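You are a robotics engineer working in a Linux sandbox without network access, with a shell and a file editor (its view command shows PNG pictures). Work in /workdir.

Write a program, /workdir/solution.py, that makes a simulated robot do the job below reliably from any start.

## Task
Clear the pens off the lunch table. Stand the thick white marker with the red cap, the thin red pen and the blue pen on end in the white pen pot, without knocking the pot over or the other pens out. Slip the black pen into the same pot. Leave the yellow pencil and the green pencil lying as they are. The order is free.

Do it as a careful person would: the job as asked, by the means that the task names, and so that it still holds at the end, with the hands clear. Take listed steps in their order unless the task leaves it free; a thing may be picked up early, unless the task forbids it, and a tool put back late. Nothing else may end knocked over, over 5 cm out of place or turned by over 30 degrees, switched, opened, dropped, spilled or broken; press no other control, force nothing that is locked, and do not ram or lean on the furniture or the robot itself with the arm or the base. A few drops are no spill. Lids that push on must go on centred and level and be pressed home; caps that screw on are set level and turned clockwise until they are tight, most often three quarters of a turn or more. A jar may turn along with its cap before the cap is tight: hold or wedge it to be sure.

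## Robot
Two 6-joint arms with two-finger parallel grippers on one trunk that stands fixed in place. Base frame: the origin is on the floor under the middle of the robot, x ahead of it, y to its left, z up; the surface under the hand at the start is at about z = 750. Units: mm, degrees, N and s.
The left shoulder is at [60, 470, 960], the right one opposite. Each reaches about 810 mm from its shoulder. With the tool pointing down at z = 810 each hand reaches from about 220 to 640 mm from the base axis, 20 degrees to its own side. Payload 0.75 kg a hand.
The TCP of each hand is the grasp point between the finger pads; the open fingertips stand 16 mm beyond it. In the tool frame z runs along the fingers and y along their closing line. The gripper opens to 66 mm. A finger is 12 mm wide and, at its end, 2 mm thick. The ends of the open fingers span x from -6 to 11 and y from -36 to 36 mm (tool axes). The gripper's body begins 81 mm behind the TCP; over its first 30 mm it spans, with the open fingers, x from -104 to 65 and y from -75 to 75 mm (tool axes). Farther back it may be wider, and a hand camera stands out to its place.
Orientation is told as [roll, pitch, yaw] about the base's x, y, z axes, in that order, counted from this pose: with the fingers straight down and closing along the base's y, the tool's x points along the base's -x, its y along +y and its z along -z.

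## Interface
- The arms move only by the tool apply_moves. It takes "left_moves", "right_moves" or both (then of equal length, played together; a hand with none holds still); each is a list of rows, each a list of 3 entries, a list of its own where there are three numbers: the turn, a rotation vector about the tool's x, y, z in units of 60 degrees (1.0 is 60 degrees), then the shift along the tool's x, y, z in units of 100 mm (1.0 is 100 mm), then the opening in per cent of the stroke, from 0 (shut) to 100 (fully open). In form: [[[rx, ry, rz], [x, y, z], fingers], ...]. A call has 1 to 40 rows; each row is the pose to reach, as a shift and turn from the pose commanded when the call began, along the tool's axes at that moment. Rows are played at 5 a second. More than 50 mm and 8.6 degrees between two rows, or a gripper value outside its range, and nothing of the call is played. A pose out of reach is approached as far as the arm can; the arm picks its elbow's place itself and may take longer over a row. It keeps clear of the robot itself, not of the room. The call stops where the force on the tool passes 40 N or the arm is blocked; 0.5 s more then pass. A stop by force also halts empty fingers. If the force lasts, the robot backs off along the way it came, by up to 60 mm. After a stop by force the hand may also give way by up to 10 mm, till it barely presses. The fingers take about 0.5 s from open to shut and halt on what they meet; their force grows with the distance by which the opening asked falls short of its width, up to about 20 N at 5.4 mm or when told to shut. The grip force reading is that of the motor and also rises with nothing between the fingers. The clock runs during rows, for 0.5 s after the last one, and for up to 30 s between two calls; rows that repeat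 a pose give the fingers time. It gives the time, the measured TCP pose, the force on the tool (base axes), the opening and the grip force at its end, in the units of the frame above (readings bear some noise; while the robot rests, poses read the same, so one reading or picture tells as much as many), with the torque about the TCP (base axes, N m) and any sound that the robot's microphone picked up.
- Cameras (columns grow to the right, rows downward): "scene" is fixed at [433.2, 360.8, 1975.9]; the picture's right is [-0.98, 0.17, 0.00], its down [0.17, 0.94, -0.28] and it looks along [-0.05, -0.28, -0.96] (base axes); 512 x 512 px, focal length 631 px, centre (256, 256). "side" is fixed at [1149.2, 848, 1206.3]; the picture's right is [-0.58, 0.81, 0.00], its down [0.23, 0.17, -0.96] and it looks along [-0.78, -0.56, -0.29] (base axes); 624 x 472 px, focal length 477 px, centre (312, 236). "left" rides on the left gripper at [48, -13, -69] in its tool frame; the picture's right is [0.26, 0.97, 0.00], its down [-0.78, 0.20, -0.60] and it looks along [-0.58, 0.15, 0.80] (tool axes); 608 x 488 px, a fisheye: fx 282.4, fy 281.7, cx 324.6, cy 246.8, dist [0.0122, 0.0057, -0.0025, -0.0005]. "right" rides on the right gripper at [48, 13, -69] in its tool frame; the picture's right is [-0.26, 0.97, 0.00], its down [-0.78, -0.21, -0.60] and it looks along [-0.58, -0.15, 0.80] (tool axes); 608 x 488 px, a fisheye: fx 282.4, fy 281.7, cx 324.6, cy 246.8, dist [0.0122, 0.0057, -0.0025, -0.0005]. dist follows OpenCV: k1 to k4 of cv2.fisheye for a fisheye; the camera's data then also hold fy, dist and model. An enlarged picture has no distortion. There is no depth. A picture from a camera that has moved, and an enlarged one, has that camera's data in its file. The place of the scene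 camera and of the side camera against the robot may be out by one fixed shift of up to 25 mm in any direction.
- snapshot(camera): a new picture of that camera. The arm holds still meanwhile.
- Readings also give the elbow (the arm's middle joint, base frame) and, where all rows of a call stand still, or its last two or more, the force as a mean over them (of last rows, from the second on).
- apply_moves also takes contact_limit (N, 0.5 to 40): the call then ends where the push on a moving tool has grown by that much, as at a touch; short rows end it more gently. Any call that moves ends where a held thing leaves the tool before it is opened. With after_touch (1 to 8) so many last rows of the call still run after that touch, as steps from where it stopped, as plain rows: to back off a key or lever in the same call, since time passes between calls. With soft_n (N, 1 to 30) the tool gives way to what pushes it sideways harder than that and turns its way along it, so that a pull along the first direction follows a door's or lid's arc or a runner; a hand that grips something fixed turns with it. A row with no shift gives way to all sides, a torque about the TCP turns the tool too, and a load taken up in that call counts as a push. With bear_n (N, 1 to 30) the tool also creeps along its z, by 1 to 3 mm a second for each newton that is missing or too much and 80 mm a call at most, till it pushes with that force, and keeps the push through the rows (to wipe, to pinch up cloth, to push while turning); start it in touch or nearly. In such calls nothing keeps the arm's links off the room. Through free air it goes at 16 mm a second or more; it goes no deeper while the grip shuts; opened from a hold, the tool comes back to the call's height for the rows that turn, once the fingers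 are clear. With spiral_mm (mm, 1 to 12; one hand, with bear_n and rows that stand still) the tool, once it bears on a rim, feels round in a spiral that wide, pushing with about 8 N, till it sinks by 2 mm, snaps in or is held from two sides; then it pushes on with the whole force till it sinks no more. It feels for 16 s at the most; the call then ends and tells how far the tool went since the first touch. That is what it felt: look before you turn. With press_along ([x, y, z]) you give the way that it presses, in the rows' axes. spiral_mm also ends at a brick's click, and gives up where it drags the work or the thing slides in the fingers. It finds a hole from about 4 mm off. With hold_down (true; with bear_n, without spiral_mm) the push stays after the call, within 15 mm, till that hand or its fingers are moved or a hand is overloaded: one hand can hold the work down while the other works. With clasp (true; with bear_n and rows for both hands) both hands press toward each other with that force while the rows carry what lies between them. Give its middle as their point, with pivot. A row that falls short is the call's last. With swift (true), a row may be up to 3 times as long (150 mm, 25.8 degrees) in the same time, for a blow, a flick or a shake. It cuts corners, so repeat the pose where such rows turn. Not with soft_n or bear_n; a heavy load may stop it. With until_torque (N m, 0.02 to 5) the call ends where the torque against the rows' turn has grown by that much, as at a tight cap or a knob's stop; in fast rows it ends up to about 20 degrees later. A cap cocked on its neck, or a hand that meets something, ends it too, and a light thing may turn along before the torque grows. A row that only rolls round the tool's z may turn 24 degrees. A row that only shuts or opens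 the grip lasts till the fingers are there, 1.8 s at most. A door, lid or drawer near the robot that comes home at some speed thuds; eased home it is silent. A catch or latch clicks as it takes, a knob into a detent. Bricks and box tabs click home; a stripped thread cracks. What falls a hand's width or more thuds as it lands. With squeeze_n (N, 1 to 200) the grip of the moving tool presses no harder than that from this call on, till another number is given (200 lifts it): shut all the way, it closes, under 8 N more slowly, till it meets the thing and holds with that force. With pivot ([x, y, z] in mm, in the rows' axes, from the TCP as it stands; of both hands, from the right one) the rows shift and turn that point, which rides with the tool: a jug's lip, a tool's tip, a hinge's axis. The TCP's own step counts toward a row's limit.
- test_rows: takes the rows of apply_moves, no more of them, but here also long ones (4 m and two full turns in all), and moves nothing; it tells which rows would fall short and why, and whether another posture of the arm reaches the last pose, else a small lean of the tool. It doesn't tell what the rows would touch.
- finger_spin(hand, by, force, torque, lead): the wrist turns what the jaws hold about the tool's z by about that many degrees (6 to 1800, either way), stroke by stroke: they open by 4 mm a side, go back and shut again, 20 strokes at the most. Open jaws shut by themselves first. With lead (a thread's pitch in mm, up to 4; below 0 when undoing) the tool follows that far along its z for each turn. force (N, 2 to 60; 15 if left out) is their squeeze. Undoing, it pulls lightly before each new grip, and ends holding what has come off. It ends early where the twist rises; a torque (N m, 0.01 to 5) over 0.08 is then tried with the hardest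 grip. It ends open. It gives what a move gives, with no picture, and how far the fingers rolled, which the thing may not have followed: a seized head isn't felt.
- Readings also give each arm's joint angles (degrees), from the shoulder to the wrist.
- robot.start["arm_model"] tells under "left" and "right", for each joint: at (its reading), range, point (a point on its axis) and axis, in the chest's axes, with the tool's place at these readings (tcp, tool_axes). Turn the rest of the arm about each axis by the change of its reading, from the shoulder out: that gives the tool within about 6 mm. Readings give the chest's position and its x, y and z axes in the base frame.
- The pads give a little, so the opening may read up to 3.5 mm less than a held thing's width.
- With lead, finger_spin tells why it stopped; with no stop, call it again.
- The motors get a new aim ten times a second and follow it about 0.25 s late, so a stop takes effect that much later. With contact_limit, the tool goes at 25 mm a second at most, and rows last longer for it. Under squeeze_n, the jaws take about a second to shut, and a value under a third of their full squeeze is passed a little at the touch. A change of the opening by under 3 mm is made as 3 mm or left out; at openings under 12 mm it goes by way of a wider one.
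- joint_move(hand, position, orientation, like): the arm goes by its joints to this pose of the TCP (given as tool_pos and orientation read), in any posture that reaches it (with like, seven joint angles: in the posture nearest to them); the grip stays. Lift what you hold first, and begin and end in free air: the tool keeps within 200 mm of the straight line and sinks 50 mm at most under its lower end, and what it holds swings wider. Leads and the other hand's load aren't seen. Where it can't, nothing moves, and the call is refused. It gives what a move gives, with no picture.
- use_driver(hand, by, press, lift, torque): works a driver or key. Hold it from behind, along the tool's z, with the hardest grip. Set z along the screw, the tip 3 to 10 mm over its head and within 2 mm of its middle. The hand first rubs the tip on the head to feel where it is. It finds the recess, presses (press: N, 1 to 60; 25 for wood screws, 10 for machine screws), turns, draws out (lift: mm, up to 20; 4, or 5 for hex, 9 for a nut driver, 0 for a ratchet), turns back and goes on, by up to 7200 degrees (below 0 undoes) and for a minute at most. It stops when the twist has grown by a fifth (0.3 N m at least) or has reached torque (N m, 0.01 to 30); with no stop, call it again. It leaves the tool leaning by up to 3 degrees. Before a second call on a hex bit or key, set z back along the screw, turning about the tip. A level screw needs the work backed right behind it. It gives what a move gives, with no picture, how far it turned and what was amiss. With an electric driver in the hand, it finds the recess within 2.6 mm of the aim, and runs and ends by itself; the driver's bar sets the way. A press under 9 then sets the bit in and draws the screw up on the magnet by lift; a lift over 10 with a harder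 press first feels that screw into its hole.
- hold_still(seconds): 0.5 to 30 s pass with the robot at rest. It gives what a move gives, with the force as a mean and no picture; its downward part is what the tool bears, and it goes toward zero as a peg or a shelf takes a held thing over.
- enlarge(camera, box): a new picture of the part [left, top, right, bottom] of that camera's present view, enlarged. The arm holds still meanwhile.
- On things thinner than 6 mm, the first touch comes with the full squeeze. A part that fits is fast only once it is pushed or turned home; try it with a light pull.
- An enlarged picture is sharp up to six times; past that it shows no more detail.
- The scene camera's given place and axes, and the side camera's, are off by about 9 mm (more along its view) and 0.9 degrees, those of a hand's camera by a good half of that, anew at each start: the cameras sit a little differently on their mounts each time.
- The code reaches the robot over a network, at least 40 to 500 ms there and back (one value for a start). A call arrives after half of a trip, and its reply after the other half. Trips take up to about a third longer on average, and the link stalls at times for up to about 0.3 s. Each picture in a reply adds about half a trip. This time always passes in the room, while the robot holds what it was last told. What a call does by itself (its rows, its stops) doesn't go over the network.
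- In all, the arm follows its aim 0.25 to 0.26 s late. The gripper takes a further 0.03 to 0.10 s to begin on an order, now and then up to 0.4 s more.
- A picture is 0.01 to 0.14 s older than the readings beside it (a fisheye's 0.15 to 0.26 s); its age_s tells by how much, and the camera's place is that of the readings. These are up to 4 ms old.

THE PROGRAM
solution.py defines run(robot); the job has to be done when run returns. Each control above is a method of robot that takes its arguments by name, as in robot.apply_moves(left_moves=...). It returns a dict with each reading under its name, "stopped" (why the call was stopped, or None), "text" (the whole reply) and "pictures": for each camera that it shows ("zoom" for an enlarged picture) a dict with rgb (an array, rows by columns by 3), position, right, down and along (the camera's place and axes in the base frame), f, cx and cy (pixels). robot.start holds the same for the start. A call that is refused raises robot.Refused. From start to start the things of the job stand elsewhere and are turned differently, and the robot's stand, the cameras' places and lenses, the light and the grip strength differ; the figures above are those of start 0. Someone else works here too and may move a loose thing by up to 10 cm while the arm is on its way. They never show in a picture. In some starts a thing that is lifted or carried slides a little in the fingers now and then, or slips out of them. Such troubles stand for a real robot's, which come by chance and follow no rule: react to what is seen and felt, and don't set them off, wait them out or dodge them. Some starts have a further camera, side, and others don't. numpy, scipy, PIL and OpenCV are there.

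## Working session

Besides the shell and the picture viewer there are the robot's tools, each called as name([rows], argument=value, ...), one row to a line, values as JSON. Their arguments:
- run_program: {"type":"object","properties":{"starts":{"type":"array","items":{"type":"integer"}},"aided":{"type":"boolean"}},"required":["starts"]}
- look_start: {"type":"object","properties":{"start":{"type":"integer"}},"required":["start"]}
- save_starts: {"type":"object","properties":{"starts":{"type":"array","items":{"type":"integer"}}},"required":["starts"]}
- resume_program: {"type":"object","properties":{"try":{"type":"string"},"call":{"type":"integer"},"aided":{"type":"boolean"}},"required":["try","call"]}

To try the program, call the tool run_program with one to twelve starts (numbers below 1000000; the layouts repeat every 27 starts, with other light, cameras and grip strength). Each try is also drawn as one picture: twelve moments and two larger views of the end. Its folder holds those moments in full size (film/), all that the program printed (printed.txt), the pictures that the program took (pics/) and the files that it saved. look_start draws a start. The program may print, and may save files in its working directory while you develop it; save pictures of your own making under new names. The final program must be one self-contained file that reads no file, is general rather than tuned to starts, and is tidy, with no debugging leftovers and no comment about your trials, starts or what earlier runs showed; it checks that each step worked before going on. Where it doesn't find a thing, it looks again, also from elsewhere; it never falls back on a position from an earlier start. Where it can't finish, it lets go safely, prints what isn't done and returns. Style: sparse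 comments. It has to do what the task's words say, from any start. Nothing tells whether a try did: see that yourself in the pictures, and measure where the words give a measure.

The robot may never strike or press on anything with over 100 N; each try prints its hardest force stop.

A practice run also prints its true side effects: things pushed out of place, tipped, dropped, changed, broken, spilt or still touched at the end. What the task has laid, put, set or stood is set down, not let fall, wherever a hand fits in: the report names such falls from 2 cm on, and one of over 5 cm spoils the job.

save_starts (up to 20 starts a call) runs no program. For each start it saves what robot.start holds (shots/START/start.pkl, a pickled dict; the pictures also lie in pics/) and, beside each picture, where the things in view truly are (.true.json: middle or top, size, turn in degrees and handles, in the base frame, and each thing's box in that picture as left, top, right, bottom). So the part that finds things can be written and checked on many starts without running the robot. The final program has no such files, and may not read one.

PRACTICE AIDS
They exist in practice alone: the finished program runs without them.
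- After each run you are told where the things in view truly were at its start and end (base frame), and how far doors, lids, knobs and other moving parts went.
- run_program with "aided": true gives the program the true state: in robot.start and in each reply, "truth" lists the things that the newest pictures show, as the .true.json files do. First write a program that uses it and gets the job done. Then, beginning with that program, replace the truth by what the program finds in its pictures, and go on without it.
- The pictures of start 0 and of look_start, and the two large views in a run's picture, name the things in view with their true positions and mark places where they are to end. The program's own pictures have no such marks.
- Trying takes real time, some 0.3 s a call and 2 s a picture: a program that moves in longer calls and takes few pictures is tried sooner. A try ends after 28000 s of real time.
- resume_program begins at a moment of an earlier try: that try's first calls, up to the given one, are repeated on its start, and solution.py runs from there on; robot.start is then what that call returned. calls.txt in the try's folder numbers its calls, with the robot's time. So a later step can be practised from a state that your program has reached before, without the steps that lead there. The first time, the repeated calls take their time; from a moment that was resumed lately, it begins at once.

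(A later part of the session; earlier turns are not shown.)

View /workdir/dev/m0.png

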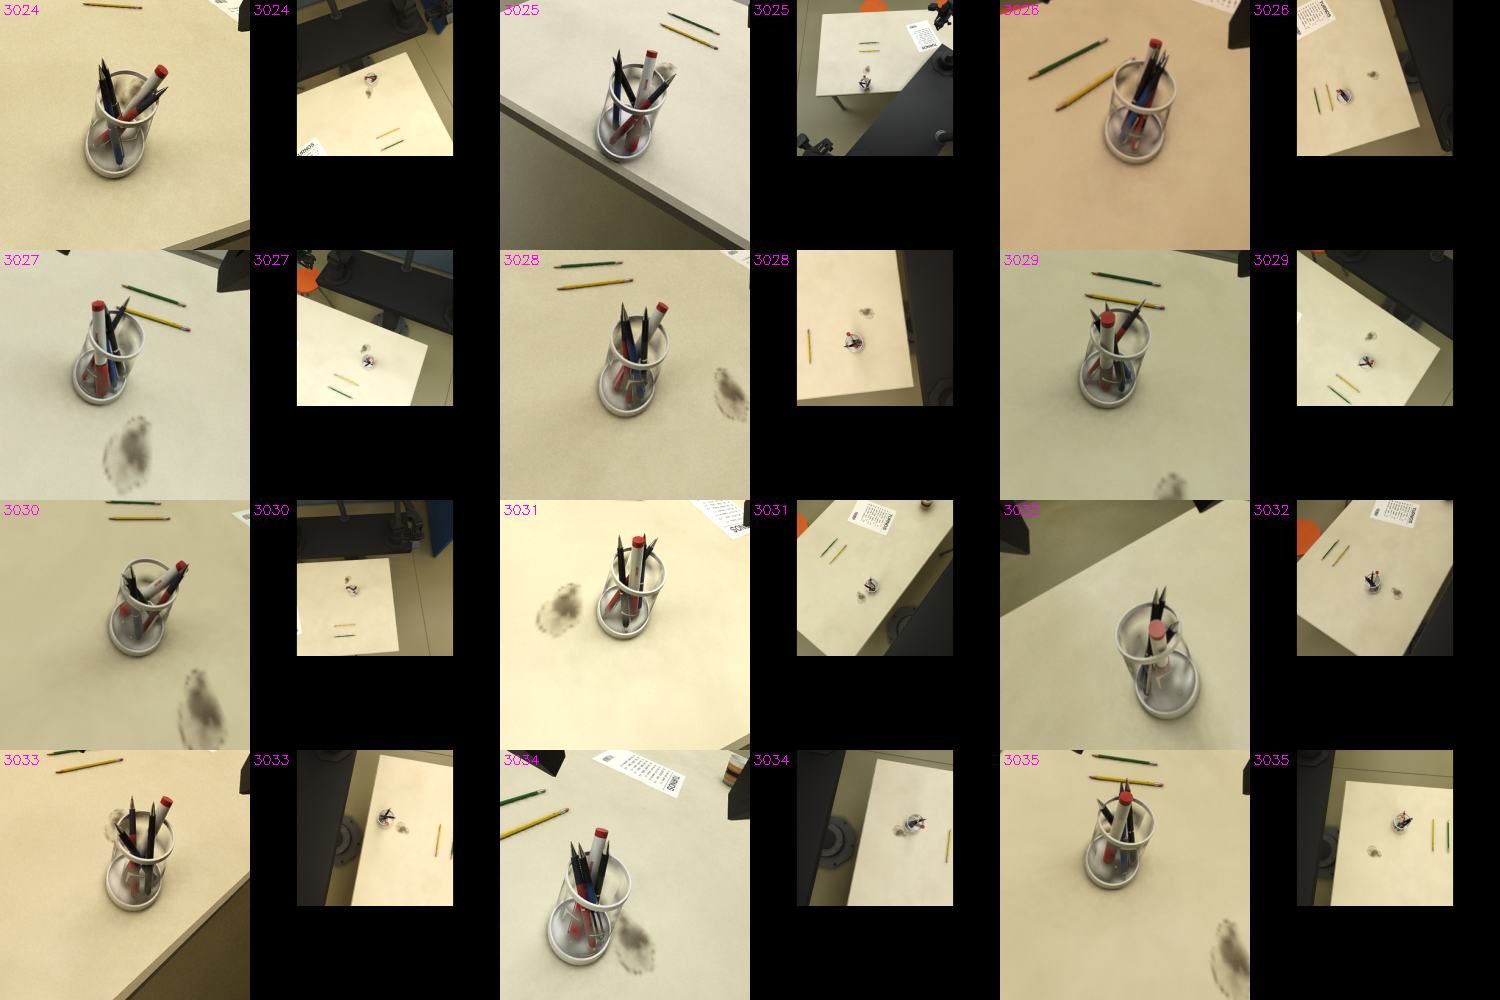

